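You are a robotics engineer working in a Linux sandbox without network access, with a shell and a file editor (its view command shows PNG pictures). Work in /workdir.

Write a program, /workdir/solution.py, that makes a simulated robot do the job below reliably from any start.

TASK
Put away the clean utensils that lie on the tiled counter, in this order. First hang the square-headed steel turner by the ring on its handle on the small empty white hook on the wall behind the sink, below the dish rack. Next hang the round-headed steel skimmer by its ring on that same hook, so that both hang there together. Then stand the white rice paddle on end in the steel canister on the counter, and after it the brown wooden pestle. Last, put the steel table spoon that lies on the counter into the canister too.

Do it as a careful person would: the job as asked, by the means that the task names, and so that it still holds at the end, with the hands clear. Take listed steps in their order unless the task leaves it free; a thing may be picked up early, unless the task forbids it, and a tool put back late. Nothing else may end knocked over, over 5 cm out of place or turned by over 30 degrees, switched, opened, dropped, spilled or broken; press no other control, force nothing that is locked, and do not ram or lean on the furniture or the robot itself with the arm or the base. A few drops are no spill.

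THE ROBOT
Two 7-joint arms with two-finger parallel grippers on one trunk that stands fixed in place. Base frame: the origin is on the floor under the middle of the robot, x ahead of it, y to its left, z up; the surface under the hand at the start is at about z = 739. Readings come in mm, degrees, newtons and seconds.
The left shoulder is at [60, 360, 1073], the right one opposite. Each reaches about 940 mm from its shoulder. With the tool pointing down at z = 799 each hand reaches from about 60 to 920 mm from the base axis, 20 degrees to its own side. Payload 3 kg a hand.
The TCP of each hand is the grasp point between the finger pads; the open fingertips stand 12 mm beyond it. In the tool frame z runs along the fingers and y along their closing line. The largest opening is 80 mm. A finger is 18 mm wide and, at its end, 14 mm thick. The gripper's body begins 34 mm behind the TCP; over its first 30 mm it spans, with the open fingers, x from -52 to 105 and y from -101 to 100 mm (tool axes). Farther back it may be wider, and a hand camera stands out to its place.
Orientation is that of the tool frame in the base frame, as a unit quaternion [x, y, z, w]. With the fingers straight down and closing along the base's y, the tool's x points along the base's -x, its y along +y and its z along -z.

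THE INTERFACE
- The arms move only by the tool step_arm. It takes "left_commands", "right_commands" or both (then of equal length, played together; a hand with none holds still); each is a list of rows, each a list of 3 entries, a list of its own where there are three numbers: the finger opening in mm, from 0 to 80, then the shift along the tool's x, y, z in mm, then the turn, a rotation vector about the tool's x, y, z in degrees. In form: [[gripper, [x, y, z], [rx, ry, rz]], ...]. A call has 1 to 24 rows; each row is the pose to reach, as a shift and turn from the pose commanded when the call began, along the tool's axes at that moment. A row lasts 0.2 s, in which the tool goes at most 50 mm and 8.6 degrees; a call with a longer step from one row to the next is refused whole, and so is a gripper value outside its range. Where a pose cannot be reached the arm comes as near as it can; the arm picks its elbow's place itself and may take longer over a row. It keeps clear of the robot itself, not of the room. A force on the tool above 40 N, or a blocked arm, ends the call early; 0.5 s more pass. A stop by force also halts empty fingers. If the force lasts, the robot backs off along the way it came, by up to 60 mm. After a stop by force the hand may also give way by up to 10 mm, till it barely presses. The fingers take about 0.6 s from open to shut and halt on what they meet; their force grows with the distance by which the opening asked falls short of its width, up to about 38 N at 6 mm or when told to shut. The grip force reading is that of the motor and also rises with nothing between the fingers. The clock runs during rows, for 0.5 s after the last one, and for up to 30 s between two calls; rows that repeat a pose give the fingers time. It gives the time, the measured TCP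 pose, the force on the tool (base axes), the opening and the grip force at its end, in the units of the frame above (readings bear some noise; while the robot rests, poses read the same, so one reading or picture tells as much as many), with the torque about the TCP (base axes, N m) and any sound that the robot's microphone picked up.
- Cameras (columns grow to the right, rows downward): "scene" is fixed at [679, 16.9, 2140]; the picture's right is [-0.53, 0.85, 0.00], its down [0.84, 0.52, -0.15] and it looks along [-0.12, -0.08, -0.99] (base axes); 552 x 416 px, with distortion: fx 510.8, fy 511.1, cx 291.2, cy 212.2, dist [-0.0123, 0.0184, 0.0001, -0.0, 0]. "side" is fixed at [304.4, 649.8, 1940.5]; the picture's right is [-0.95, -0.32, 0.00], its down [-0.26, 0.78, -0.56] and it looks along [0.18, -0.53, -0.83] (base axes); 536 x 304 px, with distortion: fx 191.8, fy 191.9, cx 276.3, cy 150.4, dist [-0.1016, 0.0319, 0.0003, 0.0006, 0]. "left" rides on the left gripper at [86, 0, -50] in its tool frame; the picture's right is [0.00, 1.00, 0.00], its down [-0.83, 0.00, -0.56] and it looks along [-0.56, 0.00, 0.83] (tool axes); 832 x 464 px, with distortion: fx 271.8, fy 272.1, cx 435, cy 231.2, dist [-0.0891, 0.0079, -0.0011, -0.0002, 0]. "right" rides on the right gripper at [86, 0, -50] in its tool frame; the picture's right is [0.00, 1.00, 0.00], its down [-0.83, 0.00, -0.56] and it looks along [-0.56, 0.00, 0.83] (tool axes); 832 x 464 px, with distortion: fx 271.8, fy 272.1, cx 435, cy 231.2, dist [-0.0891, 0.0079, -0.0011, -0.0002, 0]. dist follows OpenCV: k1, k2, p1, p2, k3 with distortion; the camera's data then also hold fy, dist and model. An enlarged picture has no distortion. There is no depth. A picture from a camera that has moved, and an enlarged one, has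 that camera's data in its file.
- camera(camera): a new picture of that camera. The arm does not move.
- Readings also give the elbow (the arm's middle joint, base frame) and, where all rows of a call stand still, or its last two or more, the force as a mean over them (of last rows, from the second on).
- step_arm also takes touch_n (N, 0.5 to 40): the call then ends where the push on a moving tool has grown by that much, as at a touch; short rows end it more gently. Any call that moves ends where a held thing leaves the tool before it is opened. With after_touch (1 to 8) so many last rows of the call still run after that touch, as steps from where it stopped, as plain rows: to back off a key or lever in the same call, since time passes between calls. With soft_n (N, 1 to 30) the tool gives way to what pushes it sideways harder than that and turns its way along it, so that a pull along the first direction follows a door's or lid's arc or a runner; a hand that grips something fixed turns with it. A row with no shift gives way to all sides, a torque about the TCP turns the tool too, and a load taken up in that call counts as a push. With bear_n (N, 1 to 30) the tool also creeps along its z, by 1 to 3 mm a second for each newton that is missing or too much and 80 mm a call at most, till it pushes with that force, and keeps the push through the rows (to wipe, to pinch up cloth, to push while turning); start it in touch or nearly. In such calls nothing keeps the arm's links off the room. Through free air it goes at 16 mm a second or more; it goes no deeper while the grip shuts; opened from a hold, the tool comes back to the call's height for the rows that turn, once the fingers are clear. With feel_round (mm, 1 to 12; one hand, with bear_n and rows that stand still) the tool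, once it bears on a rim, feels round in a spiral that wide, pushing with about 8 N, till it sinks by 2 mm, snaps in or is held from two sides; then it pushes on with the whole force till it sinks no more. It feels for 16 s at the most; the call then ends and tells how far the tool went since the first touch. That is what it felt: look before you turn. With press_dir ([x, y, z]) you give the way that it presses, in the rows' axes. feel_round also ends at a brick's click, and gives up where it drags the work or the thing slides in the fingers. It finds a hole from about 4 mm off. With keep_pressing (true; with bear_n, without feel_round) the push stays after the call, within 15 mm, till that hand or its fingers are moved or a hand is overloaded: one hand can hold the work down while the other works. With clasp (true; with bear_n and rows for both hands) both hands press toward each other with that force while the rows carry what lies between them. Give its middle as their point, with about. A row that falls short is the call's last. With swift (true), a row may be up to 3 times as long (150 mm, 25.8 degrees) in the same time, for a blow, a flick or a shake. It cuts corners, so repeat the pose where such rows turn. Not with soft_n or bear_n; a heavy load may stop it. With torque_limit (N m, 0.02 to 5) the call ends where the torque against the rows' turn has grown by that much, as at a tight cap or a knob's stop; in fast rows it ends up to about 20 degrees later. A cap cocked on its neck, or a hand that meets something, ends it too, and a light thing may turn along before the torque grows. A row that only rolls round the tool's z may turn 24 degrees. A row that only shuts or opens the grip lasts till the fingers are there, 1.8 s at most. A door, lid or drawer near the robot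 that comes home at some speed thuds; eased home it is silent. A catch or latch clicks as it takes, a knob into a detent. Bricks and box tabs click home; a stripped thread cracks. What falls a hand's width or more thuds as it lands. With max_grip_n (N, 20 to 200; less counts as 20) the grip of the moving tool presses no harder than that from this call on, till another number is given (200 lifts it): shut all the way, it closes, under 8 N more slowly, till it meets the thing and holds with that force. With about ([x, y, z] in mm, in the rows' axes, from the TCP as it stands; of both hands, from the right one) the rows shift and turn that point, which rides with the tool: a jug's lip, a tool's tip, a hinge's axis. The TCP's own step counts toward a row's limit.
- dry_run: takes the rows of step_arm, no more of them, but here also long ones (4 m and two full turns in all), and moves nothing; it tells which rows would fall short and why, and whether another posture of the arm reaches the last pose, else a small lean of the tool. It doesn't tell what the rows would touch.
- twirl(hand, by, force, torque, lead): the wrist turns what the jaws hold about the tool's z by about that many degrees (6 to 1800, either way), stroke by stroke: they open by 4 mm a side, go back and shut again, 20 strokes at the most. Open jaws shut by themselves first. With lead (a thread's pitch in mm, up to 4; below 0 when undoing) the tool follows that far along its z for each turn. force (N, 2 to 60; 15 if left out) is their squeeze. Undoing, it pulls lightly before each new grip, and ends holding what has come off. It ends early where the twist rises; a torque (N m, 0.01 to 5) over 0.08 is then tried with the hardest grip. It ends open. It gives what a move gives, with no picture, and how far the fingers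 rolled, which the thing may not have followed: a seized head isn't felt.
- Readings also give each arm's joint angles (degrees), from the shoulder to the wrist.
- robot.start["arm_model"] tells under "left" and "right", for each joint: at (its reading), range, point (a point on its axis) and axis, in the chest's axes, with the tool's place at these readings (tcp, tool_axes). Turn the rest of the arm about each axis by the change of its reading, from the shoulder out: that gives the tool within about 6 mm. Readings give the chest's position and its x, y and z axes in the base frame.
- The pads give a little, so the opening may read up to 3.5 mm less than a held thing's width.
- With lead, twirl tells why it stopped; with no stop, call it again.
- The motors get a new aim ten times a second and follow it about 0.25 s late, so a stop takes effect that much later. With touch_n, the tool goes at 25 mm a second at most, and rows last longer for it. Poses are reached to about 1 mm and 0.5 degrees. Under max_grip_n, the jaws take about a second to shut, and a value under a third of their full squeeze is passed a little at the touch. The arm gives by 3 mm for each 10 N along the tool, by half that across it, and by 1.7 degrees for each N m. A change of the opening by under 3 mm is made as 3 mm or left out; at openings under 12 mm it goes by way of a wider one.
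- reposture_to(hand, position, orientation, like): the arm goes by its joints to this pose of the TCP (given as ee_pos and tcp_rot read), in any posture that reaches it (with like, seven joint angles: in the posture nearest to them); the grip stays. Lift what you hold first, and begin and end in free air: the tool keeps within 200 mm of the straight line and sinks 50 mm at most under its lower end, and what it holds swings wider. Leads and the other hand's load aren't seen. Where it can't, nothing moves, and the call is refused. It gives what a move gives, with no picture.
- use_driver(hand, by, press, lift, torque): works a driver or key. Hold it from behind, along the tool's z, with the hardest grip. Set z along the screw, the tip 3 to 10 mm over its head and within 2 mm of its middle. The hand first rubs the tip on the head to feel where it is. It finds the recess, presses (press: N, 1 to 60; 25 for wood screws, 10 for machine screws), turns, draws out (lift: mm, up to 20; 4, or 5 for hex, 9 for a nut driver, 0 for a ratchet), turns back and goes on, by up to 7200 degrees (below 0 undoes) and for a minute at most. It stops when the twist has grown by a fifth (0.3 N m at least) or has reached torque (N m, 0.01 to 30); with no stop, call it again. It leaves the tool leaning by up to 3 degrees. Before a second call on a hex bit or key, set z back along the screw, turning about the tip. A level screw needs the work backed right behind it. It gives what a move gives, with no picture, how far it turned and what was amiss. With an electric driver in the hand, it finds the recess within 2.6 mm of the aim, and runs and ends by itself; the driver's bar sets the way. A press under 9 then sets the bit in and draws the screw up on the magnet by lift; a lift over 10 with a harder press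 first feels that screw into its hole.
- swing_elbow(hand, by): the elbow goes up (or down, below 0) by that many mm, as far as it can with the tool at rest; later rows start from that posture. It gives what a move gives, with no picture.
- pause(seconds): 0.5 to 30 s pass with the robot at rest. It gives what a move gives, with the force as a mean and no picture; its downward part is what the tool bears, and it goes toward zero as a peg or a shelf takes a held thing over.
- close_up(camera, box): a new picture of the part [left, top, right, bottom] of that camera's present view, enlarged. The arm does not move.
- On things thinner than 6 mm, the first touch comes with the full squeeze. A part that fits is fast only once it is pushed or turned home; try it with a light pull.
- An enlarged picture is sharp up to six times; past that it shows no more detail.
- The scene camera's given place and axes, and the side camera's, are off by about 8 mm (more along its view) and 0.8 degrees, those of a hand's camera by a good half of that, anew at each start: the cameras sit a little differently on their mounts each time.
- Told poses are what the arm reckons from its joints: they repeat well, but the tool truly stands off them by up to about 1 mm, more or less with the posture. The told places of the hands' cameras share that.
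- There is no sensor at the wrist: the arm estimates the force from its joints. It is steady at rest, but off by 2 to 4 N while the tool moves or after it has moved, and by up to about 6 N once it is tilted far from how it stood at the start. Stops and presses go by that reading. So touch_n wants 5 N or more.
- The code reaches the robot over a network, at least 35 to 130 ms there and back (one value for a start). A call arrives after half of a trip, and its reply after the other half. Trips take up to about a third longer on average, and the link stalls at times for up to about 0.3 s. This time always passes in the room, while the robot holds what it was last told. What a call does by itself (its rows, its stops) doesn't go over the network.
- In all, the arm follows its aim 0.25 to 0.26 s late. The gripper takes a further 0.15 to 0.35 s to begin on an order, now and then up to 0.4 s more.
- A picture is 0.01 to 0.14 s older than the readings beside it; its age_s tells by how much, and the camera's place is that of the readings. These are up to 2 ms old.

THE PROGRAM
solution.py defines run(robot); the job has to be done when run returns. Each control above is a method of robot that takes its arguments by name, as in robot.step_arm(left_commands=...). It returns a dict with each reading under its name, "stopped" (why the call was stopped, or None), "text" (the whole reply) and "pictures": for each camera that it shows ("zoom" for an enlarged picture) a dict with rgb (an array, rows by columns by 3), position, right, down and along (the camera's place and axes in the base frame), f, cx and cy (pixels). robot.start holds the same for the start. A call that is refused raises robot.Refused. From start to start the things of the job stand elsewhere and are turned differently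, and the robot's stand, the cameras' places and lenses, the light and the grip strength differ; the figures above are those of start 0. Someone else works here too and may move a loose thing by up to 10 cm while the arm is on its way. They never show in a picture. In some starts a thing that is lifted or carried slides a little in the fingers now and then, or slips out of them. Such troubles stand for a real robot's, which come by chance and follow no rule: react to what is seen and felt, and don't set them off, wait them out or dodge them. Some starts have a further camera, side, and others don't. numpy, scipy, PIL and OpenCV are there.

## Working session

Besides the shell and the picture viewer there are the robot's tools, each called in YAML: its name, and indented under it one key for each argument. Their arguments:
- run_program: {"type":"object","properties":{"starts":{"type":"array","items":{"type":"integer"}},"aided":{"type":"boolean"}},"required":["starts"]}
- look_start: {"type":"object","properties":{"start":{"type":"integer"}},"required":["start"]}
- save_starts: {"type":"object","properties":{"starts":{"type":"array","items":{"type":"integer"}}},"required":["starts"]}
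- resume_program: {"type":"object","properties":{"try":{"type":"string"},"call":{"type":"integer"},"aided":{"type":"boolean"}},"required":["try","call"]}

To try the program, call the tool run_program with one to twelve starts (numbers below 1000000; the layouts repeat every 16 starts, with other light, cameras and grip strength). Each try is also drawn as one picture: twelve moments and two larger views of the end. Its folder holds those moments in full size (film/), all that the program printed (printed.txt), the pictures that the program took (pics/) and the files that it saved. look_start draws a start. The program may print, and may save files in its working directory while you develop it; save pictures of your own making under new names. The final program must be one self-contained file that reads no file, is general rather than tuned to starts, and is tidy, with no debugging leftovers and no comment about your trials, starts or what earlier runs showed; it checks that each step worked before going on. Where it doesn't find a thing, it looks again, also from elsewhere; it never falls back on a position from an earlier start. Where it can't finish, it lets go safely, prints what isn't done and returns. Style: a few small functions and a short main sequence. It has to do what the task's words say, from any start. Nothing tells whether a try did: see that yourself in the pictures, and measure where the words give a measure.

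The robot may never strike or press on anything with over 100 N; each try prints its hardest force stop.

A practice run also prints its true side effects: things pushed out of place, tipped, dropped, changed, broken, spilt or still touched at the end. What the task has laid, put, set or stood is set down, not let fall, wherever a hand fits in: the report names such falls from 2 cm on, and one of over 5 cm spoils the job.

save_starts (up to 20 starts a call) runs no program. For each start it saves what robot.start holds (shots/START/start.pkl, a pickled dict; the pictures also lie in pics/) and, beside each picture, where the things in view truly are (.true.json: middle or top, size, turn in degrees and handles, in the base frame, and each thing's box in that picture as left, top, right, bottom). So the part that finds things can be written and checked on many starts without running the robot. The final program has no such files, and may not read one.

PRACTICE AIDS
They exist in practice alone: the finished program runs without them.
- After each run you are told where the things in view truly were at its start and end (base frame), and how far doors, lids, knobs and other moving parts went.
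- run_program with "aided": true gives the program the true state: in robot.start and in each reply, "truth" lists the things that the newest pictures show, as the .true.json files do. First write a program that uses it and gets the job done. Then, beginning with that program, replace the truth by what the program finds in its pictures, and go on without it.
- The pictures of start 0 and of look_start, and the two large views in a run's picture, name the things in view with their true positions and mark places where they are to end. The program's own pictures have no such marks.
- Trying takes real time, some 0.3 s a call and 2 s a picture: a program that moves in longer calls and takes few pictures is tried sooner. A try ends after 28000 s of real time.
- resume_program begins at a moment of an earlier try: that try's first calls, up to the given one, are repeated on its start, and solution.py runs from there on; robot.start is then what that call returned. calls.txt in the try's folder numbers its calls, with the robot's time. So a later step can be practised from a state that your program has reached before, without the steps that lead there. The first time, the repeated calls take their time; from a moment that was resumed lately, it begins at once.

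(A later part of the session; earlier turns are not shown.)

```bash
cd /workdir; ls; cmp main.py solution.py; wc -l main.py; sed -n 1,330p main.py
```

```text
a.txt
aid.py
b.txt
base.py
dev.py
ds.py
fp.py
kin.py
lg.sh
main.py
main_v1.py
main_v2.py
main_v3.py
main_v4.py
main_v5.py
main_v6.py
mont.py
p1_old.py
p1_vision.py
pics
runs
shots
show.py
solution.py
solution_014.py
st.py
start0
t1.py
t10.py
t11.py
t12.py
t13.py
t14.py
t15.py
t16.py
t17.py
t18.py
t19.py
t2.py
t20.py
t21.py
t22.py
t23.py
t24.py
t25.py
t26.py
t27.py
t28.py
t3.py
t4.py
t5.py
t6.py
t7.py
t8.py
t9.py
tail.py
tail_slide.py
truth.py
v
x1.py
996 main.py
"""Hang the turner and the skimmer on the wall hook, then stand the rice paddle, the pestle and the
spoon in the canister. Lengths are in mm and angles in degrees; a pose is a 4 x 4 matrix."""
from contextlib import contextmanager, suppress
from dataclasses import dataclass
from itertools import chain, islice, product

import cv2
import numpy as np
from scipy import fft, ndimage
from scipy.spatial.distance import cdist
from scipy.spatial.transform import Rotation

COUNTER = 739.0
COUNTER_DEPTH = 505.0
WALL_STRIP = 115.0
HOOK_TO_TILES = 300.0
RACK_DEPTH, RACK_BOTTOM = 215.0, 1215.0
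UP = np.array([0.0, 0.0, 1.0])
BRIGHTNESS, WARMTH = 1, 3
VIEWPOINTS = [(0, 0, 0), (-90, 0, 0), (-90, -130, 0), (-90, 130, 0), (0, -130, -40)]
RANDOM = np.random.default_rng(0)


class Trouble(Exception):
    """A step did not work out."""


# ---------------------------------------------------------------- poses

def pose(at=(0, 0, 0), turn=(0, 0, 0)):
    matrix = np.eye(4)
    matrix[:3, :3] = Rotation.from_rotvec(turn, degrees=True).as_matrix()
    matrix[:3, 3] = at
    return matrix


def about(pivot, turn):
    return pose(pivot, turn) @ pose(np.negative(pivot))


def raised(matrix, by):
    return pose(by * UP) @ matrix


def apply(matrix, points):
    return np.asarray(points) @ matrix[:3, :3].T + matrix[:3, 3]


def inverse(matrix):
    return np.linalg.inv(matrix)


def turn_of(matrix):
    return Rotation.from_matrix(matrix[:3, :3]).as_rotvec(degrees=True)


def yaw_of(matrix):
    """The heading that has the y axis of a pose to its left."""
    return np.degrees(np.arctan2(-matrix[0, 1], matrix[1, 1]))


def distance(one, other):
    return np.linalg.norm(one[:3, 3] - other[:3, 3])


def mismatch(one, other):
    """The largest shift or turn from one pose to the other."""
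    step = inverse(one) @ other
    return np.abs([*step[:3, 3], *turn_of(step)]).max()


def heading(angle):
    return np.array([np.cos(np.radians(angle)), np.sin(np.radians(angle)), 0.0])


def pointing(at, yaw=0.0, pitch=0.0):
    """The tool pitched from straight down toward the heading yaw, with its camera trailing."""
    return pose(at, (0, 0, yaw)) @ pose(turn=(0, 180 - pitch, 0))


def line(start, goal, stride=35.0, long_way=False):
    """Evenly spaced poses up to the goal. They turn about the vertical the short or the long way."""
    yaw = (yaw_of(goal) - yaw_of(start) + 180) % 360 - 180
    yaw -= np.copysign(360, yaw) * long_way
    tilt = turn_of(inverse(start) @ pose(turn=(0, 0, -yaw)) @ goal)
    count = int(max(distance(start, goal), (abs(yaw) + np.linalg.norm(tilt)) * 5) / stride) + 1
    path = []
    for share in np.linspace(0, 1, count + 1)[1:]:
        path.append(pose(turn=(0, 0, share * yaw)) @ start @ pose(turn=share * tilt))
        path[-1][:3, 3] = start[:3, 3] + share * (goal - start)[:3, 3]
    return path


def lines(start, *goals, stride=35.0):
    return [at for a, b in zip((start, *goals), goals) for at in line(a, b, stride)]


# ---------------------------------------------------------------- shapes

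def edges(corners, z=0.0, step=4.0):
    """Cut a polyline into short segments. A point is x, y, z and, on a round rod, its radius."""
    corners = np.array([(*corner, *(z, 0.0)[len(corner) - 2:]) for corner in corners], float)
    cuts = [np.linspace(a, b, max(1, round(np.linalg.norm(b - a) / step)) + 1)
            for a, b in zip(corners, corners[1:])]
    return np.concatenate([np.stack([cut[:-1], cut[1:]], 1) for cut in cuts])


def mirrored(segments):
    return np.concatenate([segments, segments * [1, -1, 1, -1]])


def rod(corners, step=4.0):
    segments = edges(corners, step=step)
    return np.concatenate([segments, segments * [1, 1, 1, -1]])


def oval(middle, long, wide, z, upto=180.0, count=14):
    angles = np.radians(np.linspace(0, upto, count + 1))
    return mirrored(edges(np.c_[middle + long * np.cos(angles), wide * np.sin(angles)], z, 99))


def placed(matrix, parts):
    return [np.dstack([apply(matrix, part[..., :3]), part[..., 3]]) for part in parts]


def points_of(parts, at):
    return apply(at, np.concatenate(parts)[:, 0, :3])


def block(*spans):
    """A grid of points that fills a box."""
    ticks = [np.linspace(low, high, int(high - low) // 14 + 2) for low, high in spans]
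    return np.array(list(product(*ticks)))


@dataclass(eq=False)
class Thing:
    """A thing's x runs from its handle's end to its other end, and its z is up as it lies.
    Its parts are outlines, grip is the tool's pose on it for putting it away, and holds are
    further places along it by which it can be moved."""
    name: str
    parts: list
    length: float
    height: float
    slope: float = 0.0
    width: float = 0.0
    grip: np.ndarray = None
    holds: tuple = ()

    @property
    def opening(self):
        return min(80, 1.25 * self.width + 23)

    def lying(self, x, y, yaw):
        return pose((x, y, COUNTER + self.height), (0, 0, yaw)) @ pose(turn=(0, -self.slope, 0))

    def upright(self, x, yaw):
        """A grip from straight above, with the fingertips just off the counter."""
        z = max(2, 13.3 - self.height - x * np.radians(self.slope))
        return pointing((x, 0, z), yaw, -self.slope * heading(yaw)[0])

    def points(self, at=np.eye(4)):
        return points_of(self.parts, at)


RING = rod([(*11 * heading(angle), 1.1) for angle in range(30, 331, 60)], 2.5)
SHANK = mirrored(edges([(12, 7), (166, 7)]))
BLADE = mirrored(edges([(166.5, 9), (166.5, 28), (236.5, 28), (236.5, 0)]))
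TURNER = Thing("turner", [RING, SHANK, BLADE],
               237, 2, 0, 14, pointing((75, 0, 13), 0, -34), (100, 80, 60, 40, 20, 125, 148))
SKIMMER = Thing("skimmer", [RING, SHANK, oval(206, 34, 34, 0, 165)], 240, 2, 0, 14, TURNER.grip, TURNER.holds)
PADDLE = Thing("rice paddle", [mirrored(edges([(0, 0), (0, 6), (114, 6)])), oval(152, 38, 27.5, 1, 165)],
               190, 8, 0, 12, pointing((14, 0, 7), 180, -40), (90, 70, 50, 30))
PESTLE = Thing("pestle", [rod([(13, 0, 0, 23), (50, 0, 0, 21.7), (80, 0, 0, 17.5)]),
                          rod([(80, 0, 0, 17.5), (112, 0, 0, 13.2), (163, 0, 0, 16)])],
               172, 23.5, -2.6, 46, pointing((22, 0, 2), 180, -42.6), (50, 30, 70))
SPOON = Thing("spoon", [mirrored(edges([(0, 0), (0, 5.7), (110, 5.7)])), oval(135, 25, 18, 0.5, 160)],
              160, 1.5, 3.2, 11.5, pointing((14, 0, 13), 180, -36.8), (75, 55, 35, 95))
CANISTER = Thing("canister", [oval(0, 55, 55, 0, count=24), oval(0, 62, 62, 0, count=24)], 0, 125)
CANISTER_DEPTH = 121.0
MOUTH = np.array([(x, y, 0) for x, y in product(range(-48, 49, 3), repeat=2) if np.hypot(x, y) < 50])
SHOULDERS = mirrored(edges([(166.5, 9), (166.5, 28), (180, 28)]))
THINGS = [TURNER, SKIMMER, PADDLE, PESTLE, SPOON, CANISTER]

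# How far each ring goes onto the hook; where each end goes on the canister's floor, and the lean.
ON_HOOK = {TURNER: 25, SKIMMER: 15}
IN_CANISTER = {PADDLE: [(23, 0, 0), (9, 0, 0)], PESTLE: [(-5, 2, 0), (5, 8, 0)],
               SPOON: [(-20, -22, 0), (-4, -4.5, 0)]}

# The hook's origin is the end of its tip, and its x points into the wall.
ON_WALL = pose((35.3, 0, 10), (0, -90, 0))
HOOK_PLATE = [oval(3.8, 12.8, 12.8, 2.1, 165), mirrored(edges([(-31, 0), (-31, 31), (31, 31), (31, 0)]))]
HOOK = [rod([(0, 0, 0, 1.6), (6.7, 0, -16.2, 1.6), (32, 0, -14.1, 1.6), (32, 0, 10.3, 1.6)], 2.0),
        *placed(ON_WALL, HOOK_PLATE)]

# The hand, in the tool frame.
FINGER_PADS = mirrored(np.concatenate([edges([(9.1, 49, 8.8), (8.4, 49.2, -5.7)], step=1.2),
                                       edges([(8.4, 48, -6), (-8.4, 48, -6), (-8.4, 41.5, -6)], step=1.2),
                                       edges([(9.1, 49, 8.8), (9.1, 41.5, 8.8)], step=1.2)]))
HAND = np.concatenate([block((-28, 28), (-101, 101), (-95, -36)), block((-52, 104), (-18, 18), (-80, -44)),
                       block((-48, 48), (-48, 48), (-290, -95))[::3]])
FINGER = block((-9, 9), (0, 14), (-36, 12))


# ---------------------------------------------------------------- vision

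def layers(rgb):
    """Log brightness in three colours, and the warmth by which utensils stand out from the tiles."""
    light = np.log(rgb.astype(np.float32) + 12)
    warmth = cv2.GaussianBlur(3 * (light[..., 0] - light[..., 2]), (0, 0), 1.3)
    return np.dstack([cv2.GaussianBlur(light, (0, 0), 0.8), warmth])


def edge_field(image, floor):
    """Edge directions as doubled angles: one field with weak edges counting nearly in full,
    and one that peaks on the very edge."""
    slope = np.atleast_3d(cv2.Scharr(image, -1, 1, 0) + 1j * cv2.Scharr(image, -1, 0, 1)) / 32
    tensor = (slope ** 2).mean(2)
    size = np.abs(tensor) + 1e-12
    return tensor / (size + floor ** 2), tensor / size * np.log1p(np.sqrt(size) / floor)


def sample(image, pixels):
    pixels = pixels.astype(np.float32)
    return cv2.remap(image, pixels[..., 0], pixels[..., 1], cv2.INTER_LINEAR, None, cv2.BORDER_REPLICATE)


class View:
    """A picture together with the camera that took it."""

    def __init__(self, picture, correction=0.0):
        self.rgb, self.eye = picture["rgb"], picture["position"] + correction
        self.axes = np.array([picture["right"], picture["down"], picture["along"]])
        self.focal = np.array([picture["f"], picture.get("fy", picture["f"])])
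        self.centre = np.array([picture["cx"], picture["cy"]])
        self.lens = picture.get("dist", np.zeros(5))
        self.fields, self.layers = {}, slice(None)

    def by_warmth(self):
        """Go by warmth alone, which shows the true silhouette of shiny steel."""
        self.layers = WARMTH
        return self

    def project(self, points):
        local = (points - self.eye) @ self.axes.T
        x, y = np.moveaxis(local[..., :2] / np.maximum(local[..., 2:], 1.0), -1, 0)
        k1, k2, p1, p2, k3 = self.lens
        r = np.minimum(x * x + y * y, 6.0)
        scale = 1 + r * (k1 + r * (k2 + r * k3))
        return self.centre + self.focal * np.stack([x * scale + 2 * p1 * x * y + p2 * (r + 2 * x * x),
                                                    y * scale + 2 * p2 * x * y + p1 * (r + 2 * y * y)], -1)

    def colours(self, points):
        return sample(layers(self.rgb), self.project(points)[None])[0]

    def tint(self, points):
        """How strongly red or green the points show."""
        red, green = self.colours(points).T[:2]
        return np.abs(red - green)

    def field(self, blur):
        """The edge field, blurred by that many pixels; for None the one that peaks on the edge."""
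        if not self.fields:
            for key, field in zip((0, None), edge_field(layers(self.rgb)[..., self.layers], 0.008)):
                self.fields[key] = np.dstack([field.real, field.imag]).astype(np.float32)
        if blur not in self.fields:
            self.fields[blur] = cv2.GaussianBlur(self.fields[0], (0, 0), blur)
        return self.fields[blur]

    def agreement(self, pixels, blur):
        """How well the picture has an edge along each of the segments [poses, n, 2, 2]."""
        way = pixels[..., 1, :] - pixels[..., 0, :]
        normal = (way[..., 1] - 1j * way[..., 0]) ** 2
        seen = sample(self.field(blur), pixels.mean(-2))
        return (seen[..., 0] * normal.real + seen[..., 1] * normal.imag) / (np.abs(normal) + 1e-9)

    def outline(self, segments, poses):
        """Pixels of the segments at each pose. A rod shows its profile to any side."""
        points = segments[..., :3].reshape(-1, 3) @ poses[:, :3, :3].transpose(0, 2, 1)
        points = (points + poses[:, None, :3, 3]).reshape(len(poses), -1, 2, 3)
        if segments[..., 3].any():
            across = np.cross(points[:, :, 1:] - points[:, :, :1], points[:, :, :1] - self.eye)
            points += segments[..., 3:] * across / np.linalg.norm(across, axis=-1, keepdims=True)
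        return self.project(points)

    def shown(self, parts, at, bottom):
        """The pieces of an outline that lie in the picture, down to that row."""
        rows = [self.outline(part, at[None])[0, :, 0, 1] for part in parts]
        pieces = [part[(0 < row) & (row < bottom)] for part, row in zip(parts, rows)]
        return [piece for piece in pieces if len(piece) > 3]


def support(views, parts, at):
    """The share of each part's outline that the pictures show."""
    return np.array([np.mean([view.agreement(view.outline(part, at[None]), 0) for view in views])
                     for part in parts])


def likeness(views, parts, at):
    """From 0 to 1; it is high only if each of the last two parts shows."""
    shares = support(views, parts, at)
    return (shares.mean() + shares[-2:].min()) / 2


def fit(views, parts, guess, spread, pivot=(0, 0, 0), rounds=16, count=240):
    """Shift and turn a pose along its own axes, by about spread, till the outline lies on edges."""
    segments = np.concatenate(parts)
    weights = np.concatenate([np.full(len(part), 1 / len(part)) for part in parts])
    spread = np.array(spread, float)
    mean, scatter = np.zeros(6), np.eye(6)

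    def poses(steps):
        moves = np.tile(np.eye(4), (len(steps), 1, 1))
        moves[:, :3, :3] = Rotation.from_rotvec(steps[:, 3:] * spread[3:], degrees=True).as_matrix()
        moves[:, :3, 3] = steps[:, :3] * spread[:3] + pivot - moves[:, :3, :3] @ pivot
        return guess @ moves

    for left in range(rounds, 0, -1):
        steps = RANDOM.multivariate_normal(mean, scatter, count) * (spread > 0)
        trials, scores = poses(steps), -0.002 * (steps ** 2).sum(1)
        for view in views:
            pixels = view.outline(segments, trials)
            wander = np.median(pixels[:, :, 0].std(0).min(-1))
            blur = None if wander < 1.5 or left < 5 else min(8, 2 ** int(np.log2(wander / 1.5)))
            scores += view.agreement(pixels, blur) @ weights
        best = steps[np.argsort(-scores)[:count // 10]]
        scatter = 0.3 * scatter + 0.7 * (best - mean).T @ (best - mean) / len(best) + 1e-9 * np.eye(6)
        mean = best.mean(0)
    return poses(mean[None])[0]
```

```bash
cd /workdir; sed -n 330,680p main.py
```

```text
def match(view, parts, layer, plane, size, yaws, cell):
    """Lay the picture onto a plane and slide the outline over it: scores and places."""
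    rows, columns = (np.arange(0, extent, cell) for extent in size)
    grid = np.stack(np.meshgrid(rows, columns, [0.0], indexing="ij"), -1)[:, :, 0]
    field = edge_field(sample(layers(view.rgb)[..., layer], view.project(apply(plane, grid))), 0.015)[0]
    field = ndimage.gaussian_filter(field, 0.7) - ndimage.gaussian_filter(field, 4)
    segments = np.concatenate(parts) @ [1j, 1, 0, 1] / cell
    weights = np.concatenate([np.full(len(part), 1 / len(part) / len(parts)) for part in parts])
    middle = segments.mean()
    shape = [fft.next_fast_len(n + int(np.abs(segments - middle).max()) + 2) for n in field.shape]
    spectrum = fft.fft2(field.astype(np.complex64), shape)
    found = []
    for yaw in yaws:
        turn = np.exp(-1j * np.radians(yaw))
        spots, ways = (segments.mean(1) - middle) * turn, np.diff(segments)[:, 0] * turn
        stamp = np.zeros(shape, np.complex64)
        np.add.at(stamp, (np.rint(spots.imag).astype(int), np.rint(spots.real).astype(int)),
                  -weights * (ways / np.abs(ways)) ** 2)
        scores = fft.ifft2(spectrum * fft.fft2(stamp).conj()).real[:len(rows), :len(columns)]
        for _ in range(3):
            row, column = np.unravel_index(scores.argmax(), scores.shape)
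            origin = (column + 1j * row - middle * turn) * cell
            found.append((scores[row, column], plane @ pose((origin.imag, origin.real, 0), (0, 0, yaw))))
            scores[max(0, row - 10):row + 10, max(0, column - 10):column + 10] = -1
    return found


def distinct(found, count, apart):
    """The best places that lie apart from each other."""
    kept = []
    for _, at in sorted(found, key=lambda entry: -entry[0]):
        if len(kept) < count and all(distance(at, other) > apart for other in kept):
            kept.append(at)
    return kept


def settle(view, thing, guess, reach):
    """Fit a thing that rests on the counter."""
    level = pose(guess[:3, 3], (0, 0, yaw_of(guess)))
    spread = [reach, reach, 0, 0, 0, 0.4 * reach if thing.length else 0]
    level = fit([view], placed(inverse(level) @ guess, thing.parts), level, spread, (thing.length / 2, 0, 0))
    return thing.lying(*level[:2, 3], yaw_of(level))


# ---------------------------------------------------------------- arms

class Arm:
    """An arm with its gripper and its camera. It works in trips that begin and end at its home."""

    def __init__(self, robot, side, posture):
        self.robot, self.side, self.posture, self.reading = robot, side, posture, robot.start
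        self.aim, self.opening = self.at, 80.0
        self.mount = np.zeros(3)            # how far the camera sits from its told place
        self.home = self.rest = None        # the tool's pose and the joint angles between trips
        self.trail, self.failed = [], []    # poses passed on this trip, and poses to keep away from
        self.thing = None                   # what is in the hand
        self.taken = self.held = None       # the tool's pose on it when grasped, its pose in the tool now

    def read(self, name):
        return self.reading[f"{self.side}_{name}"]

    @property
    def at(self):
        return pose(self.read("ee_pos"), Rotation.from_quat(self.read("tcp_rot")).as_rotvec(degrees=True))

    def rows(self, path):
        steps = inverse(self.aim) @ np.array(path)
        return {f"{self.side}_commands": [[self.opening, step[:3, 3].tolist(), turn_of(step).tolist()]
                                          for step in steps]}

    def joints_along(self, path):
        """The joint angles at each pose of a path, reckoned from the arm's model."""
        model, angles = self.robot.start["arm_model"][self.side], self.read("joint angles")
        tool = pose(model["tcp"], Rotation.from_matrix(model["tool_axes"]).inv().as_rotvec(degrees=True))
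        for goal in path:
            for _ in range(2):
                link, twists = pose(self.robot.start["chest position"]), []
                for point, axis, turn in zip(model["point"], model["axis"], np.subtract(angles, model["at"])):
                    way = link[:3, :3] @ axis
                    twists.append([*np.radians(np.cross(way, goal[:3, 3] - apply(link, point))), *way])
                    link = link @ about(point, np.multiply(axis, turn))
                error = [*(goal - link @ tool)[:3, 3], *turn_of(goal @ inverse(link @ tool))]
                angles = angles + np.linalg.pinv(twists).T @ error
            yield angles

    def reaches(self, path):
        """Whether the arm can go along the path and back with some slack in every joint."""
        low, high = np.transpose(self.robot.start["arm_model"][self.side]["range"])
        if any(mismatch(at, failed) < 15 for at, failed in product(path[3:], self.failed)):
            return False
        if any(np.minimum(angles - low, high - angles).min() < 5 for angles in self.joints_along(path)):
            return False
        there = path[::-(len(path) // 12 + 1)][::-1]
        return "fall short" not in self.robot.dry_run(**self.rows([*there, *there[-2::-1], self.aim]))["text"]

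    def follow(self, path, **options):
        """Go through the poses; gives those that are left after a stop."""
        for first in range(0, len(path), 24):
            rows = [self.aim, *path[first:first + 24]]
            self.reading = self.robot.step_arm(**self.rows(rows[1:]), **options)
            if self.reading["stopped"] or mismatch(rows[-1], self.at) > 6:
                passed = np.argmin([mismatch(row, self.at) for row in rows[:-1]])
                self.trail += rows[:passed]
                self.aim = self.at
                return path[first + passed:]
            error = inverse(rows[-1]) @ self.at
            self.trail += rows[:-1]
            self.aim = rows[-1] @ pose(0.25 * error[:3, 3], 0.25 * turn_of(error))
        return []

    def move(self, *goals, stride=35.0):
        left = self.follow(lines(self.aim, *goals, stride=stride))
        self.check_hold()
        if left:
            self.failed.append(self.aim)
            raise Trouble(f"the {self.side} arm did not get through")

    def feel(self, *goals, stride=3.0):
        """Move gently and tell whether something is in the way. A touch counts when it repeats."""
        stops, force = [], 6
        while goals := self.follow(lines(self.aim, *goals, stride=stride), touch_n=force):
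            self.check_hold()
            if len(stops) > 3 or any(distance(stop, self.aim) < 1.5 for stop in stops):
                return True
            stops, force = stops + [self.aim], 10
        return False

    def bear(self, goal):
        """Creep toward the goal till the hand or its load is borne up; tell whether it was."""
        touched = self.feel(goal, stride=0.7)
        self.move(raised(self.at, 0.5))
        return touched

    @contextmanager
    def trip(self):
        """Whatever happens inside, the hand comes back along the trail that it left."""
        outer, self.trail = self.trail, []
        try:
            yield
        finally:
            way = self.trail[::-1]
            for _ in range(3):
                way = self.follow(lines(self.aim, *way))
            self.trail = outer

    def go_home(self, new=None):
        """Take the empty hand to its home or to a new one, with the arm in its usual posture."""
        if new is not None:
            self.home, self.rest = pointing(new), np.inf
        self.opening = 80.0
        self.follow(line(self.aim, self.home))
        if np.abs(np.subtract(self.read("joint angles"), self.rest)).max() > 15:
            with suppress(self.robot.Refused):
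                self.reading = self.robot.reposture_to(hand=self.side, position=self.home[:3, 3].tolist(),
                                                       orientation=[0, 1, 0, 0], like=self.posture)
                self.aim, self.rest = self.at, self.read("joint angles")

    def grip(self, opening):
        self.opening = float(opening)
        self.follow([self.aim])

    def let_go(self, opening=None):
        thing, self.thing = self.thing, None
        self.grip(opening or thing.opening)

    def check_hold(self):
        if self.thing and not 0.6 * self.thing.width < self.read("finger_gap") + 1 < self.thing.width + 6:
            name = self.thing.name
            self.let_go()
            raise Trouble(f"the {name} is not in the hand")

    def look(self):
        return View(self.robot.camera(camera=self.side)["pictures"][self.side], self.at[:3, :3] @ self.mount)

    def enlarge(self, view, points):
        """A closer picture of the part of the present view that holds the points."""
        pixels, size = view.project(points), np.array(view.rgb.shape[1::-1])
        half = size * np.clip(((np.ptp(pixels, axis=0) + 30) / size).max(), 0.2, 1) / 2
        middle = np.clip((pixels.min(0) + pixels.max(0)) / 2, half, size - half)
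        box = [int(edge) for edge in (*middle - half, *middle + half)]
        reply = self.robot.close_up(camera=self.side, box=box)
        return View(reply["pictures"]["zoom"], self.at[:3, :3] @ self.mount)

    def look_at(self, parts, at):
        return self.enlarge(self.look(), points_of(parts, at))

    def calibrate(self):
        """Find where the camera truly sits, judged by the open fingers in its picture."""
        view = self.look()
        tries = [pose(depth * view.axes[2]) @ self.at for depth in (0, -8, 8, -16, 16)]
        fits = [fit([view], [FINGER_PADS], at, [4, 4, 4, 0, 0, 0], count=400) for at in tries]
        best = max(fits, key=lambda at: likeness([view], [FINGER_PADS], at))
        if likeness([view], [FINGER_PADS], best) > 0.7:
            self.mount -= (inverse(self.at) @ best)[:3, 3]

    def measure_hold(self, limit):
        """See how the thing has slid or swung between the fingers; it may swing up to the limit."""
        view, thing, pivot = self.look(), self.thing, (inverse(self.held)[0, 3], 0, 0)
        fingers = view.project(self.at[:3, 3])[1] - 25
        for swing in (0, 15):
            at = self.at @ self.held @ about(pivot, (0, swing, 0))
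            if parts := view.shown(thing.parts, at, fingers):
                close = self.enlarge(view, points_of(parts, at)).by_warmth()
                at = fit([close], parts, at, [4, 1, 0, 0, 6, 0.7], pivot, 28, 500)
                if likeness([close], parts, at) > 0.55:
                    break
        else:
            raise Trouble(f"the {thing.name} does not lie in the hand as it should")
        self.held = inverse(self.at) @ at
        if np.linalg.norm(turn_of(self.held @ thing.grip)) > limit:
            raise Trouble(f"the {thing.name} has swung in the hand")


# ---------------------------------------------------------------- the kitchen

class Kitchen:
    """The arms, and what is known of the room: the hook and where each loose thing was last seen."""

    def __init__(self, robot):
        self.left = Arm(robot, "left", [0, -20, 0, 135, 0, 65, 0])
        self.right = Arm(robot, "right", [-66, 40, 116, 135, -37, 70, 71])
        self.hook, self.places, self.clutter, self.done = None, {}, {}, []
        self.before = {}        # how the canister's mouth looked before a thing went in
        self.lowered = None     # the thing that was last let go on the canister's floor

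    @property
    def wall(self):
        return self.hook[0, 3] + 36

    def arm_for(self, thing):
        return self.right if thing in ON_HOOK else self.left

    def margin(self, points):
        """How far the points stay from the counter's front edge and from the sink."""
        return (points[:, :2] - (self.wall - COUNTER_DEPTH, self.hook[1, 3] + HOOK_TO_TILES)).min()

    def clearance(self, points, thing):
        """How far the points stay from the wall, the rack, and all on the counter but that thing."""
        posts = [*self.clutter.values()]
        for other, at in self.places.items():
            if other is not thing:
                posts.append(np.concatenate(placed(at, other.parts))[::2, 0])
            if other is CANISTER and PADDLE in self.done:
                posts.append([(*at[:3, 3], 72)])
        posts = np.concatenate(posts)
        aside = cdist(points[:, :2], posts[:, :2]) - np.maximum(np.abs(posts[:, 3]), 6)
        above = points[:, 2:] - posts[:, 2] - np.abs(posts[:, 3])
        back = self.wall - points[:, 0]
        rack = np.maximum(back - RACK_DEPTH, RACK_BOTTOM - points[:, 2]).min()
        return np.maximum(aside, above).min(initial=min(back.min() - WALL_STRIP, rack))


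def facing_wall(at):
    return pointing(at, 190, -110)


def turn_to_wall(arm, y):
    """Swing the hand round in a bow that keeps the wrist off the dish rack."""
    arm.move(pointing(arm.home[:3, 3] + (-50, -170, 10), -60, -39), facing_wall((560, y, 1110)))


def measure_hook(arm, hook):
    """Look at what may be the hook from the front, then from both sides; None if it is not."""
    for back, sides in ((150, [0]), (70, [-65, 65])):
        views = []
        for side in sides:
            arm.move(facing_wall(hook[:3, 3] + (-back, side, -60)))
            views.append(arm.look_at(HOOK, hook))
        hook = fit(views, HOOK, hook, [back / 25, 2, 2, 0, 0, 0], count=500)
    return hook if likeness(views, HOOK, hook) > 0.45 else None


def find_hook(arm):
    """Search the wall behind the sink for the hook's plate."""
    with arm.trip():
        turn_to_wall(arm, -450)
        for y in (-450, -370, -530):
            arm.move(facing_wall((560, y, 1110)))
            view = arm.enlarge(arm.look(), np.array([(860, y - 150, 1270), (860, y + 150, 1130)]))
            planes = [pose((x, y - 170, 1120), turn_of(ON_WALL)) for x in range(740, 1020, 15)]
            found = [entry for plane in planes
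                     for entry in match(view, HOOK_PLATE, BRIGHTNESS, plane, (160, 340), [0], 1.5)]
            for plate in distinct(found, 2, 50):
                hook = measure_hook(arm, fit([view], HOOK, plate @ inverse(ON_WALL), [6, 2, 2, 0, 0, 0]))
                if hook is not None:
                    return hook
    raise Trouble("the hook was not found")


def guesses(kitchen, view, thing):
    """Where a thing may be: first where it was, then wherever the picture is like it."""
    if thing in kitchen.places:
        yield kitchen.places[thing]
    height = thing.points(thing.lying(0, 0, 0))[:, 2].mean()
    plane = pose((kitchen.wall - COUNTER_DEPTH - 40, view.eye[1] - 450, height))
    layer, yaws = (BRIGHTNESS, [0]) if thing is CANISTER else (WARMTH, range(0, 360, 3))
    for at in distinct(match(view, thing.parts, layer, plane, (480, 900), yaws, 3), 3, 25):
        yield thing.lying(*at[:2, 3], yaw_of(at))


def is_mouth(view, at):
    """Whether a rim is there with darkness inside."""
    inside = np.percentile(sample(view.rgb, view.project(apply(at, MOUTH))[None]).mean(2), 35)
    return likeness([view], CANISTER.parts, at) > 0.42 and inside < 0.6 * np.median(view.rgb)


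def is_utensil(view, thing, at):
    """Whether its outline is there, filled with brown for the pestle alone. A cloth may cover
    a part of its head."""
    *handle, head = thing.parts
    bare = view.tint(apply(at, head[:, 0, :3])) < 0.25
    parts = [*handle, head[bare]] if bare.mean() > 0.3 else thing.parts
    axis = apply(at, np.linspace((20, 0, 0), (thing.length - 10, 0, 0), 30))
    brown = np.median(view.colours(axis)[:, WARMTH]) > 1
    return likeness([view], parts, at) > 0.72 and brown == (thing is PESTLE)


def spot(kitchen, arm, view, thing):
    """Look closely at each guess; note the thing's place and tell whether it was seen."""
    for guess in guesses(kitchen, view, thing):
        close = view if thing is CANISTER else arm.enlarge(view, thing.points(guess))
        at = settle(close, thing, guess, 5)
        if is_mouth(view, at) if thing is CANISTER else is_utensil(close, thing, at):
            kitchen.places[thing] = at
            return True
    return False


def look_for(kitchen, things, viewpoints):
    """Look for things on the counter from one place after another; gives those that were not seen."""
    for shift in viewpoints:
        if things:
            arm = kitchen.arm_for(things[0])
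            with arm.trip():
                arm.move(pose(shift) @ arm.home)
                view = arm.look()
                things = [thing for thing in things if not spot(kitchen, arm, view, thing)]
    return things


def clutter(kitchen, view):
    """Posts that stand for whatever gaudy thing covers the tiles."""
    spots = block(kitchen.wall - np.array((400, 120)), view.eye[1] + (-200, 300), (COUNTER, COUNTER))[::2]
    gaudy = spots[view.tint(spots) > 0.65]
    return np.c_[gaudy + 72 * UP, np.zeros(len(gaudy))]


def survey(kitchen):
    """Note where all that is on the counter is now."""
```

```bash
cd /workdir; sed -n 680,1000p main.py; cat tail.py; cat t28.py
```

```text
    """Note where all that is on the counter is now."""
    for arm in (kitchen.left, kitchen.right):
        things = [thing for thing in THINGS if kitchen.arm_for(thing) is arm and thing not in kitchen.done]
        if things:
            view = arm.look()
            kitchen.clutter[arm] = clutter(kitchen, view)
            unseen = [thing for thing in things if not spot(kitchen, arm, view, thing)]
            look_for(kitchen, unseen, VIEWPOINTS[1:2])


def hand(opening):
    """Points of the hand, in the tool frame."""
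    finger = FINGER + (0, opening / 2, 0)
    return np.concatenate([HAND, finger, finger * (1, -1, 1)])


def route(kitchen, thing, at, grip, shut=False):
    """A clear path from home to just above this grip on a thing that lies there; empty if none."""
    arm, goal, points = kitchen.arm_for(thing), at @ grip, hand(0 if shut else thing.opening)
    if kitchen.clearance(apply(goal, points), thing) < 3:
        return []
    if not shut:
        points = np.concatenate([points, thing.points(inverse(grip))])
    for lift, long_way in product((110, 200), (False, True)):
        path = line(arm.aim, raised(goal, lift), long_way=long_way)
        if (len(path) < 45 and all(kitchen.clearance(apply(step, points), thing) > 3 for step in path[::-2])
                and arm.reaches(path + [goal])):
            return path + [raised(goal, 65)]
    return []


def grasp(arm, thing, at, swing, grip):
    """From just above a thing: look once more, feel down to it and shut the fingers on it."""
    view = arm.look()
    at = settle(view, thing, at, 4)
    parts = view.shown(thing.parts[:2], at, len(view.rgb))
    if not parts or likeness([view], parts, at) < 0.4:
        raise Trouble(f"the {thing.name} is not where it was")
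    goal = at @ swing @ grip
    arm.opening = thing.opening
    arm.move(raised(goal, 45))
    if not arm.feel(raised(goal, 6)):
        arm.bear(raised(goal, -7 if grip is thing.grip and thing is not PESTLE else -0.5))
    if arm.at[2, 3] > goal[2, 3] + 3:
        raise Trouble(f"something is in the way of the {thing.name}")
    arm.grip(0)
    x, _, z = (inverse(at @ swing) @ arm.at)[:3, 3]
    arm.thing, arm.taken = thing, pose((x, 0, z), turn_of(grip))
    arm.held = inverse(arm.taken)
    arm.check_hold()
    if grip is thing.grip:
        arm.measure_hold(13)


def take(arm, thing, at, swing, grip, path):
    """Go to a thing, grasp it and bring it home. A grip that fails is not tried again."""
    with arm.trip():
        arm.move(*path)
        try:
            grasp(arm, thing, at, swing, grip)
        except Trouble:
            arm.failed.append(at @ swing @ grip)
            if arm.thing:
                arm.let_go()
            raise
    arm.check_hold()


def free_spots(kitchen, thing):
    """Places on the bare tiles for a thing, the roomiest and nearest first."""
    arm = kitchen.arm_for(thing)
    yaws = (0, -20) if arm is kitchen.right else (45, -45, 90, -90)
    shifts = range(-40, 121, 20) if arm is kitchen.right else range(-280, 201, 40)
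    points, spots = np.concatenate([apply(thing.grip, hand(thing.opening)), thing.points()]), []
    for yaw, x, y in product(yaws, (-90, -65, -40, -10, 20), shifts):
        at = thing.lying(*(arm.home[:3, 3] + (x, y, 0) - heading(yaw) * thing.length / 2)[:2], yaw)
        edge = kitchen.margin(thing.points(at))
        if edge > 10 and (room := kitchen.clearance(apply(at, points), thing)) > 4:
            spots.append((min(room, edge, 35) - np.hypot(x, y) / 25, at))
    return [at for _, at in sorted(spots, key=lambda entry: -entry[0])]


def lay_down(kitchen, arm):
    """Put the thing in the hand on the counter, if possible where its working grip can take it."""
    thing, spots = arm.thing, free_spots(kitchen, arm.thing)
    handy = (at for at in spots if route(kitchen, thing, at, thing.grip))
    for at in chain(handy, spots, [kitchen.places[thing]]):
        if path := route(kitchen, thing, at, arm.taken):
            kitchen.places[thing] = at
            with arm.trip():
                arm.move(*path)
                if not arm.feel(raised(at @ arm.taken, 6)):
                    arm.bear(at @ arm.taken)
                arm.let_go()
            return
    raise Trouble(f"there is no room for the {thing.name}")


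def slides(kitchen, thing, at):
    """Ways to slide a thing to where the hand fits round it: the shut hand's pose on it, and the shift."""
    def room(points, *poses):
        return min(kitchen.clearance(apply(one, points), thing) for one in poses)

    body = thing.points()
    cramped = min(1, room(body, at) - 1)
    for reach, angle in product((40, 70, 110), range(80, 281, 20)):
        shift = pose(reach * heading(angle))
        way, end = line(at, shift @ at, 15), shift @ at
        if (min(kitchen.margin(apply(end, body)), room(body, end)) > 10 and room(body, *way) > cramped
                and any(room(hand(thing.opening), end @ thing.upright(x, 0)) > 10 for x in thing.holds)):
            for pitch, x, yaw in product((0, -35), thing.holds, range(0, 360, 20)):
                press = pointing((x, 0, 15), yaw, pitch)
                if all(room(hand(0), step @ press) > 3 for step in (at, *way)):
                    yield press, shift


def slide_out(kitchen, thing, at):
    """Press the shut fingers on a thing that lies too tight for any grip, and slide it to free tiles."""
    arm = kitchen.arm_for(thing)
    for press, shift in islice(slides(kitchen, thing, at), 60):
        if path := route(kitchen, thing, at, press, shut=True):
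            arm.opening = 0.0
            with arm.trip():
                arm.move(*path)
                with arm.trip():
                    arm.feel(raised(at @ press, -7))
                    arm.follow(line(arm.aim, shift @ arm.aim, 6), bear_n=8)
                    arm.trail[1:] = [raised(arm.aim, 65)]
            return
    raise Trouble(f"the {thing.name} cannot be reached")


def grips(kitchen, thing, at):
    """Ways to take a thing: the working grip, then upright ones that only serve to move it.
    Jaws that come in askew swing the thing into line."""
    upright = [thing.upright(x, yaw) for x, yaw in product(thing.holds, (0, 180))]
    for skew, grip in chain(product((0, -12, 12, -24, 24), [thing.grip]),
                            product((0, -20, 20, -40, 40), upright)):
        swing = about(grip[:3, 3], (0, 0, skew))
        if skew == 0 or kitchen.clearance(thing.points(at @ swing), thing) > 0:
            yield grip, swing


def fetch(kitchen, thing):
    """Get a thing into its working grip; where it lies awkwardly, lay it out better first.
    Tells whether it was on the counter."""
    arm = kitchen.arm_for(thing)
    for _ in range(4):
        if arm.thing:
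            lay_down(kitchen, arm)
        arm.go_home()
        survey(kitchen)
        if look_for(kitchen, [thing], VIEWPOINTS):
            return False
        at = kitchen.places[thing]
        for grip, swing in grips(kitchen, thing, at):
            if path := route(kitchen, thing, at @ swing, grip):
                take(arm, thing, at, swing, grip, path)
                if grip is thing.grip:
                    return True
                break
        else:
            arm.failed.clear()
            slide_out(kitchen, thing, at)
    raise Trouble(f"the {thing.name} did not come to lie handy")


def thread(arm, hook, depth):
    """Thread the ring over the hook's tip and lower it onto the wire; tell whether it hangs."""
    def tool_for(x, z, swing, y=0):
        ring = hook @ pose((x, y, z), (0, 0, 10)) @ pose(turn=(0, 90 + swing, 0)) @ pose(turn=(180, 0, 0))
        return ring @ inverse(arm.held)

    arm.move(tool_for(-25, -30, 26, -70))
    arm.measure_hold(23)
    arm.move(tool_for(-25, 4, 26), tool_for(-12, 4, 26), stride=20)
    with arm.trip():
        if arm.feel(tool_for(0, 2, 26), tool_for(5, -10, 26), tool_for(9, -15, 18), tool_for(depth, -15, 4)):
            return False
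        if not arm.bear(tool_for(depth, -29, 4)):
            arm.trail[1:] = [tool_for(-20, -29, 4)]
            return False
        arm.let_go()
    return True


def hang(kitchen, thing):
    arm, hook = kitchen.right, kitchen.hook
    with arm.trip():
        turn_to_wall(arm, hook[1, 3])
        for _ in range(3):
            with arm.trip():
                if thread(arm, hook, ON_HOOK[thing]):
                    return
            arm.check_hold()
    raise Trouble(f"the ring of the {thing.name} did not go onto the hook")


def hanging(view, hook, thing, parts):
    """How much the picture is like these parts of a thing that hangs on the hook."""
    at = fit([view], parts, hook @ pose((ON_HOOK[thing], 0, -21), (0, 90, 0)), [2, 3, 3, 8, 2, 2])
    return likeness([view], parts[-2:], at)


def hangs(kitchen, thing):
    """Whether the thing is seen to hang on the hook, the skimmer with the turner behind it."""
    arm, hook = kitchen.right, kitchen.hook
    outlines = {thing: thing.parts, **({TURNER: [SHOULDERS]} if thing is SKIMMER else {})}
    arm.go_home()
    with arm.trip():
        turn_to_wall(arm, hook[1, 3])
        for side in (0, -70, 70):
            arm.move(facing_wall(hook[:3, 3] + (-150, side, -170)))
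            view = arm.look_at(thing.parts, hook @ pose((20, 0, -22), (0, 90, 0)))
            for one, parts in list(outlines.items()):
                rival = hanging(view, hook, TURNER, TURNER.parts) if one is SKIMMER else 0
                if hanging(view, hook, one, parts) > max(0.73, rival):
                    del outlines[one]
            if not outlines:
                return True
    kitchen.done = [one for one in kitchen.done if one not in outlines]
    return False


def lower(arm, canister, foot, lean):
    """Lower the utensil into the canister, leaning outward; tell whether its end is on the floor.
    The nearer the canister stands, the more from the side the hand comes."""
    approach = pose(canister[:3, 3], (0, 0, -55 - max(0, 600 - canister[0, 3]) / 4))

    def tool_for(x, height):
        upright = pose(turn=(0, 90, 0)) @ pose((-arm.thing.length, 0, 0), (180, 0, 0))
        at = approach @ pose(foot + (x, 0, height), np.cross(UP, lean)) @ upright
        return at @ inverse(arm.held)

    arm.move(tool_for(-90, 45))
    arm.move(tool_for(0, 20), stride=20)
    blocked = arm.feel(tool_for(0, 12 - CANISTER_DEPTH), stride=4)
    return not blocked and arm.bear(tool_for(0, -22 - CANISTER_DEPTH))


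def look_into_canister(kitchen):
    """Find the canister; gives its place and the brightness inside its mouth."""
    if look_for(kitchen, [CANISTER], VIEWPOINTS):
        raise Trouble("the canister was not found")
    at = kitchen.places[CANISTER]
    return at, kitchen.left.look().colours(apply(at, MOUTH))[:, BRIGHTNESS]


def stand(kitchen, thing):
    arm = kitchen.left
    for turn in (0, -50, 50):
        canister, kitchen.before[thing] = look_into_canister(kitchen)
        arm.measure_hold(13)
        with arm.trip():
            if lower(arm, canister, *apply(pose(turn=(0, 0, turn)), IN_CANISTER[thing])):
                arm.let_go(thing.width + 14)
                kitchen.lowered = thing
                return
    raise Trouble(f"the {thing.name} did not go into the canister")


def stands(kitchen, thing):
    """Whether the canister has kept its place and something new shows in its mouth. A thing that
    was set on its floor may be hidden by its wall; then it must be nowhere on the counter."""
    if thing not in kitchen.before:
        return False
    kitchen.left.go_home()
    was = kitchen.places[CANISTER]
    canister, inside = look_into_canister(kitchen)
    change = inside - kitchen.before[thing]
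    if distance(was, canister) < 15 and np.mean(np.abs(change - np.median(change)) > 0.35) > 0.015:
        return True
    return kitchen.lowered is thing and bool(look_for(kitchen, [thing], VIEWPOINTS))


def put_away(kitchen, thing, place, is_placed):
    """Fetch a thing, put it in its place and check it; after a mishap begin again from the counter."""
    arm = kitchen.arm_for(thing)
    for _ in range(10):
        try:
            if fetch(kitchen, thing):
                place(kitchen, thing)
            if is_placed(kitchen, thing):
                kitchen.done.append(thing)
                kitchen.places.pop(thing, None)
                return
            print(f"Trying again: the {thing.name} is not seen in its place")
        except (Trouble, arm.robot.Refused) as trouble:
            print(f"Trying again: {trouble}")
    if arm.thing:
        lay_down(kitchen, arm)
    raise Trouble(f"the {thing.name} could not be put away")


def get_ready(kitchen):
    """Calibrate the hand cameras, find the hook, and bring both hands over the counter."""
    for arm, y in ((kitchen.left, 400), (kitchen.right, -60)):
        arm.go_home((400, y, 1060))
        arm.calibrate()
    kitchen.hook = find_hook(kitchen.right)
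    for arm, y in ((kitchen.left, 900), (kitchen.right, 450)):
        arm.go_home((kitchen.wall - 340, kitchen.hook[1, 3] + y, 1060))


def run(robot):
    kitchen = Kitchen(robot)
    try:
        get_ready(kitchen)
        for thing in ON_HOOK:
            put_away(kitchen, thing, hang, hangs)
        kitchen.right.go_home((400, -300, 1100))
        for thing in IN_CANISTER:
            put_away(kitchen, thing, stand, stands)
        print("All five utensils are put away.")
    except (Trouble, robot.Refused) as trouble:
        left = [thing.name for thing in (*ON_HOOK, *IN_CANISTER) if thing not in kitchen.done]
        print(f"Stopped: {trouble}. Not put away: {', '.join(left)}.")


# ================= development tail
import pickle, time, traceback, inspect
_n = [0]; _truth = {}; _t = [0.0]
def _log(*a):
    with open('log.txt', 'a') as f: print('%6.1f' % _t[0], *a, file=f)
def _p(T): return '(%.1f %.1f %.1f | y%.1f)' % (*T[:3, 3], yaw_of(T))
def _p6(T): return '(%.1f %.1f %.1f | %.1f %.1f %.1f)' % (*T[:3, 3], *turn_of(T))
def _who():
    return '>'.join([f.function for f in inspect.stack(0)[2:9][::-1] if not f.function.startswith(('_', '<', 'run', 'follow', 'put_away', 'call', 'main'))][-3:])
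_arms = {}
_ai0 = Arm.__init__
def _ai(s, *a): _ai0(s, *a); _arms[s.side] = s
Arm.__init__ = _ai
def _hold(h, T):
    a = _arms.get(h)
    return _off(a.thing, T @ a.held) if a and a.thing else ''
class _Robot:
    def __init__(s, r): s._r = r; s.start = r.start; s.Refused = r.Refused; s._see(r.start)
    def _see(s, r):
        _t[0] = r.get('t', _t[0])
        for t in r.get('truth') or []: _truth[t['name']] = dict(t, n=_n[0])
    def __getattr__(s, name):
        def call(**k):
            _n[0] += 1
            try: r = getattr(s._r, name)(**k)
            except s.Refused as e: _log('!! REFUSED', name, _who(), e); raise
            s._see(r)
            if name in ('step_arm', 'reposture_to'):
                h = k.get('hand') or ('left' if 'left_commands' in k else 'right')
                T = pose(r[h + '_ee_pos'], Rotation.from_quat(r[h + '_tcp_rot']).as_rotvec(degrees=True))
                _log('#%d' % _n[0], h[0], _who(), _p(T), 'p%.0f' % np.degrees(np.arctan2(T[2, 0], -T[2, 2])), np.round(r[h + '_joint angles']).astype(int).tolist(), 'F', r[h + '_wrist_force'], 'gap', r[h + '_finger_gap'], (r['stopped'] or '')[:110], _hold(h, T), *['@@ ' + l for l in r['text'].split('\n') if not l.startswith(('t:', 'left_', 'right_', 'chest', 'stopped', 'stops so', 'left joints', 'right joints', 'truth'))][:4])
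            if name == 'dry_run': _log('   dry', r['text'][:170].replace('\n', ' ') if 'short' in r['text'] else 'ok')
            return r
        return call
def _saving(f):
    def _g(s, *a, **k):
        v = f(s, *a, **k); v.tag = 'v%03d' % _n[0]
        pickle.dump(dict(view=v.__dict__, at=s.at, side=s.side, who=_who(), truth=dict(_truth), held=s.held, thing=s.thing and s.thing.name), open(v.tag + '.pkl', 'wb'))
        return v
    return _g
Arm.look = _saving(Arm.look); Arm.enlarge = _saving(Arm.enlarge)
_N = {'turner': 'steel turner', 'skimmer': 'steel skimmer', 'spoon': 'table spoon', 'canister': 'steel canister'}
def _mid(th): return np.array([(th.length - 10.8) / 2 if th in (TURNER, SKIMMER) else th.length / 2, 0, -62.5 * (th is CANISTER)])
def _off(th, at):
    t = _truth.get(_N.get(th.name, th.name))
    return '' if not t else 'TRUE %s tilt %s/%.0f age %d' % ((apply(inverse(at), t['centre']) - _mid(th)).round(1), t['tilt'], np.degrees(np.arcsin(-at[2, 0])), _n[0] - t['n'])
_like0 = likeness
def likeness(views, parts, at):
    l = _like0(views, parts, at)
    if parts[0] is not FINGER_PADS:
        loc = inspect.stack(0)[1].frame.f_locals
        th = CANISTER if parts is CANISTER.parts else loc.get('one') or loc.get('thing') or getattr(loc.get('self'), 'thing', None)
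        _log('   like', _who(), th.name.split()[-1] if th else '', *[v.tag for v in views], _p6(at), support(views, parts, at).round(2), '%.2f' % l, _off(th, at) if th else '')
        pickle.dump(dict(at=at, name=th and th.name), open(views[0].tag + '.fit', 'wb'))
        for v in views:
            im = v.__dict__.setdefault('im', v.rgb[:, :, ::-1].copy())
            for a, b in v.outline(np.concatenate(parts), at[None])[0]:
                if np.abs([a, b]).max() < 1e4: cv2.line(im, tuple(((a * .7 + b * .3) * 16).astype(int)), tuple(((b * .7 + a * .3) * 16).astype(int)), (0, 0, 255), 1, cv2.LINE_AA, 4)
            cv2.imwrite(v.tag + '.jpg', im)
    return l
_init0 = Trouble.__init__
def _tinit(s, *a): _init0(s, *a); _log('!! TROUBLE', *a)
Trouble.__init__ = _tinit
_mh0 = Arm.measure_hold
def _mh(arm, *a):
    h = arm.held; r = _mh0(arm, *a); _log('   hold change', _p6(inverse(h) @ arm.held)); return r
Arm.measure_hold = _mh
_lic0 = look_into_canister; _in = [0]
def look_into_canister(k):
    at, inside = _lic0(k); c = inside - _in[0]; _in[0] = inside
    _log('   mouth change', [round(float(np.mean(np.abs(c - np.median(c)) > x)), 3) for x in (.25, .35, .5)]); return at, inside
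_run0 = run
def run(robot):
    try: _run0(_Robot(robot))
    except Exception as e: _log(traceback.format_exc()); print(repr(e))
import re,glob,numpy as np
R=re.compile(r' *(\S+) #(\d+) ([lr]) (\S+) \((\S+) (\S+) (\S+) \| y(\S+)\) p(\S+) .* gap (\S+)(.*)')
rows=[]
for f in sorted(glob.glob('runs/0[12]*/log.txt')):
    L=open(f).read().split('\n'); last=None
    for i,l in enumerate(L):
        if m:=re.search(r'like \S*(?:take|grasp) (\w+) v\d+ \((\S+) (\S+) \S+ \| \S+ \S+ (\S+)\)',l): last=m
        if (m:=R.match(l)) and re.search('(take|grasp)>grip$',m[4]) and last and last[1] in('paddle','spoon'):
            sk=(float(m[8])-float(last[4])+90)%180-90; o=''
            if float(m[10])<5:
                for l2 in L[i:i+40]:
                    if (m3:=re.search(r'like \S*(?:is_utensil|spot) %s v\d+ \((\S+) (\S+) \S+ \| \S+ \S+ (\S+)\) \[.*?\] (\S+)'%last[1],l2)) and float(m3[4])>.72:
                        y=np.radians(float(last[4])); d=complex(float(m3[1])-float(last[2]),float(m3[2])-float(last[3]))*np.exp(-1j*y); o='LOST along %.0f across %.0f turn %.0f'%(d.real,d.imag,float(m3[3])-float(last[4])); break
                else: o='LOST'
            elif (h:=re.search(r'hold change \((.*?)\)',' '.join(L[i+1:i+4]))): o=h[1]+' '+(re.findall(r'tilt \S+',' '.join(L[i+1:i+3])) or [''])[0]
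            if abs(sk)>5 or 'LOST' in o: print(f[5:-8],last[1],'p'+m[9],'skew %.0f'%sk,'z',m[7],'gap',m[10],o)
```

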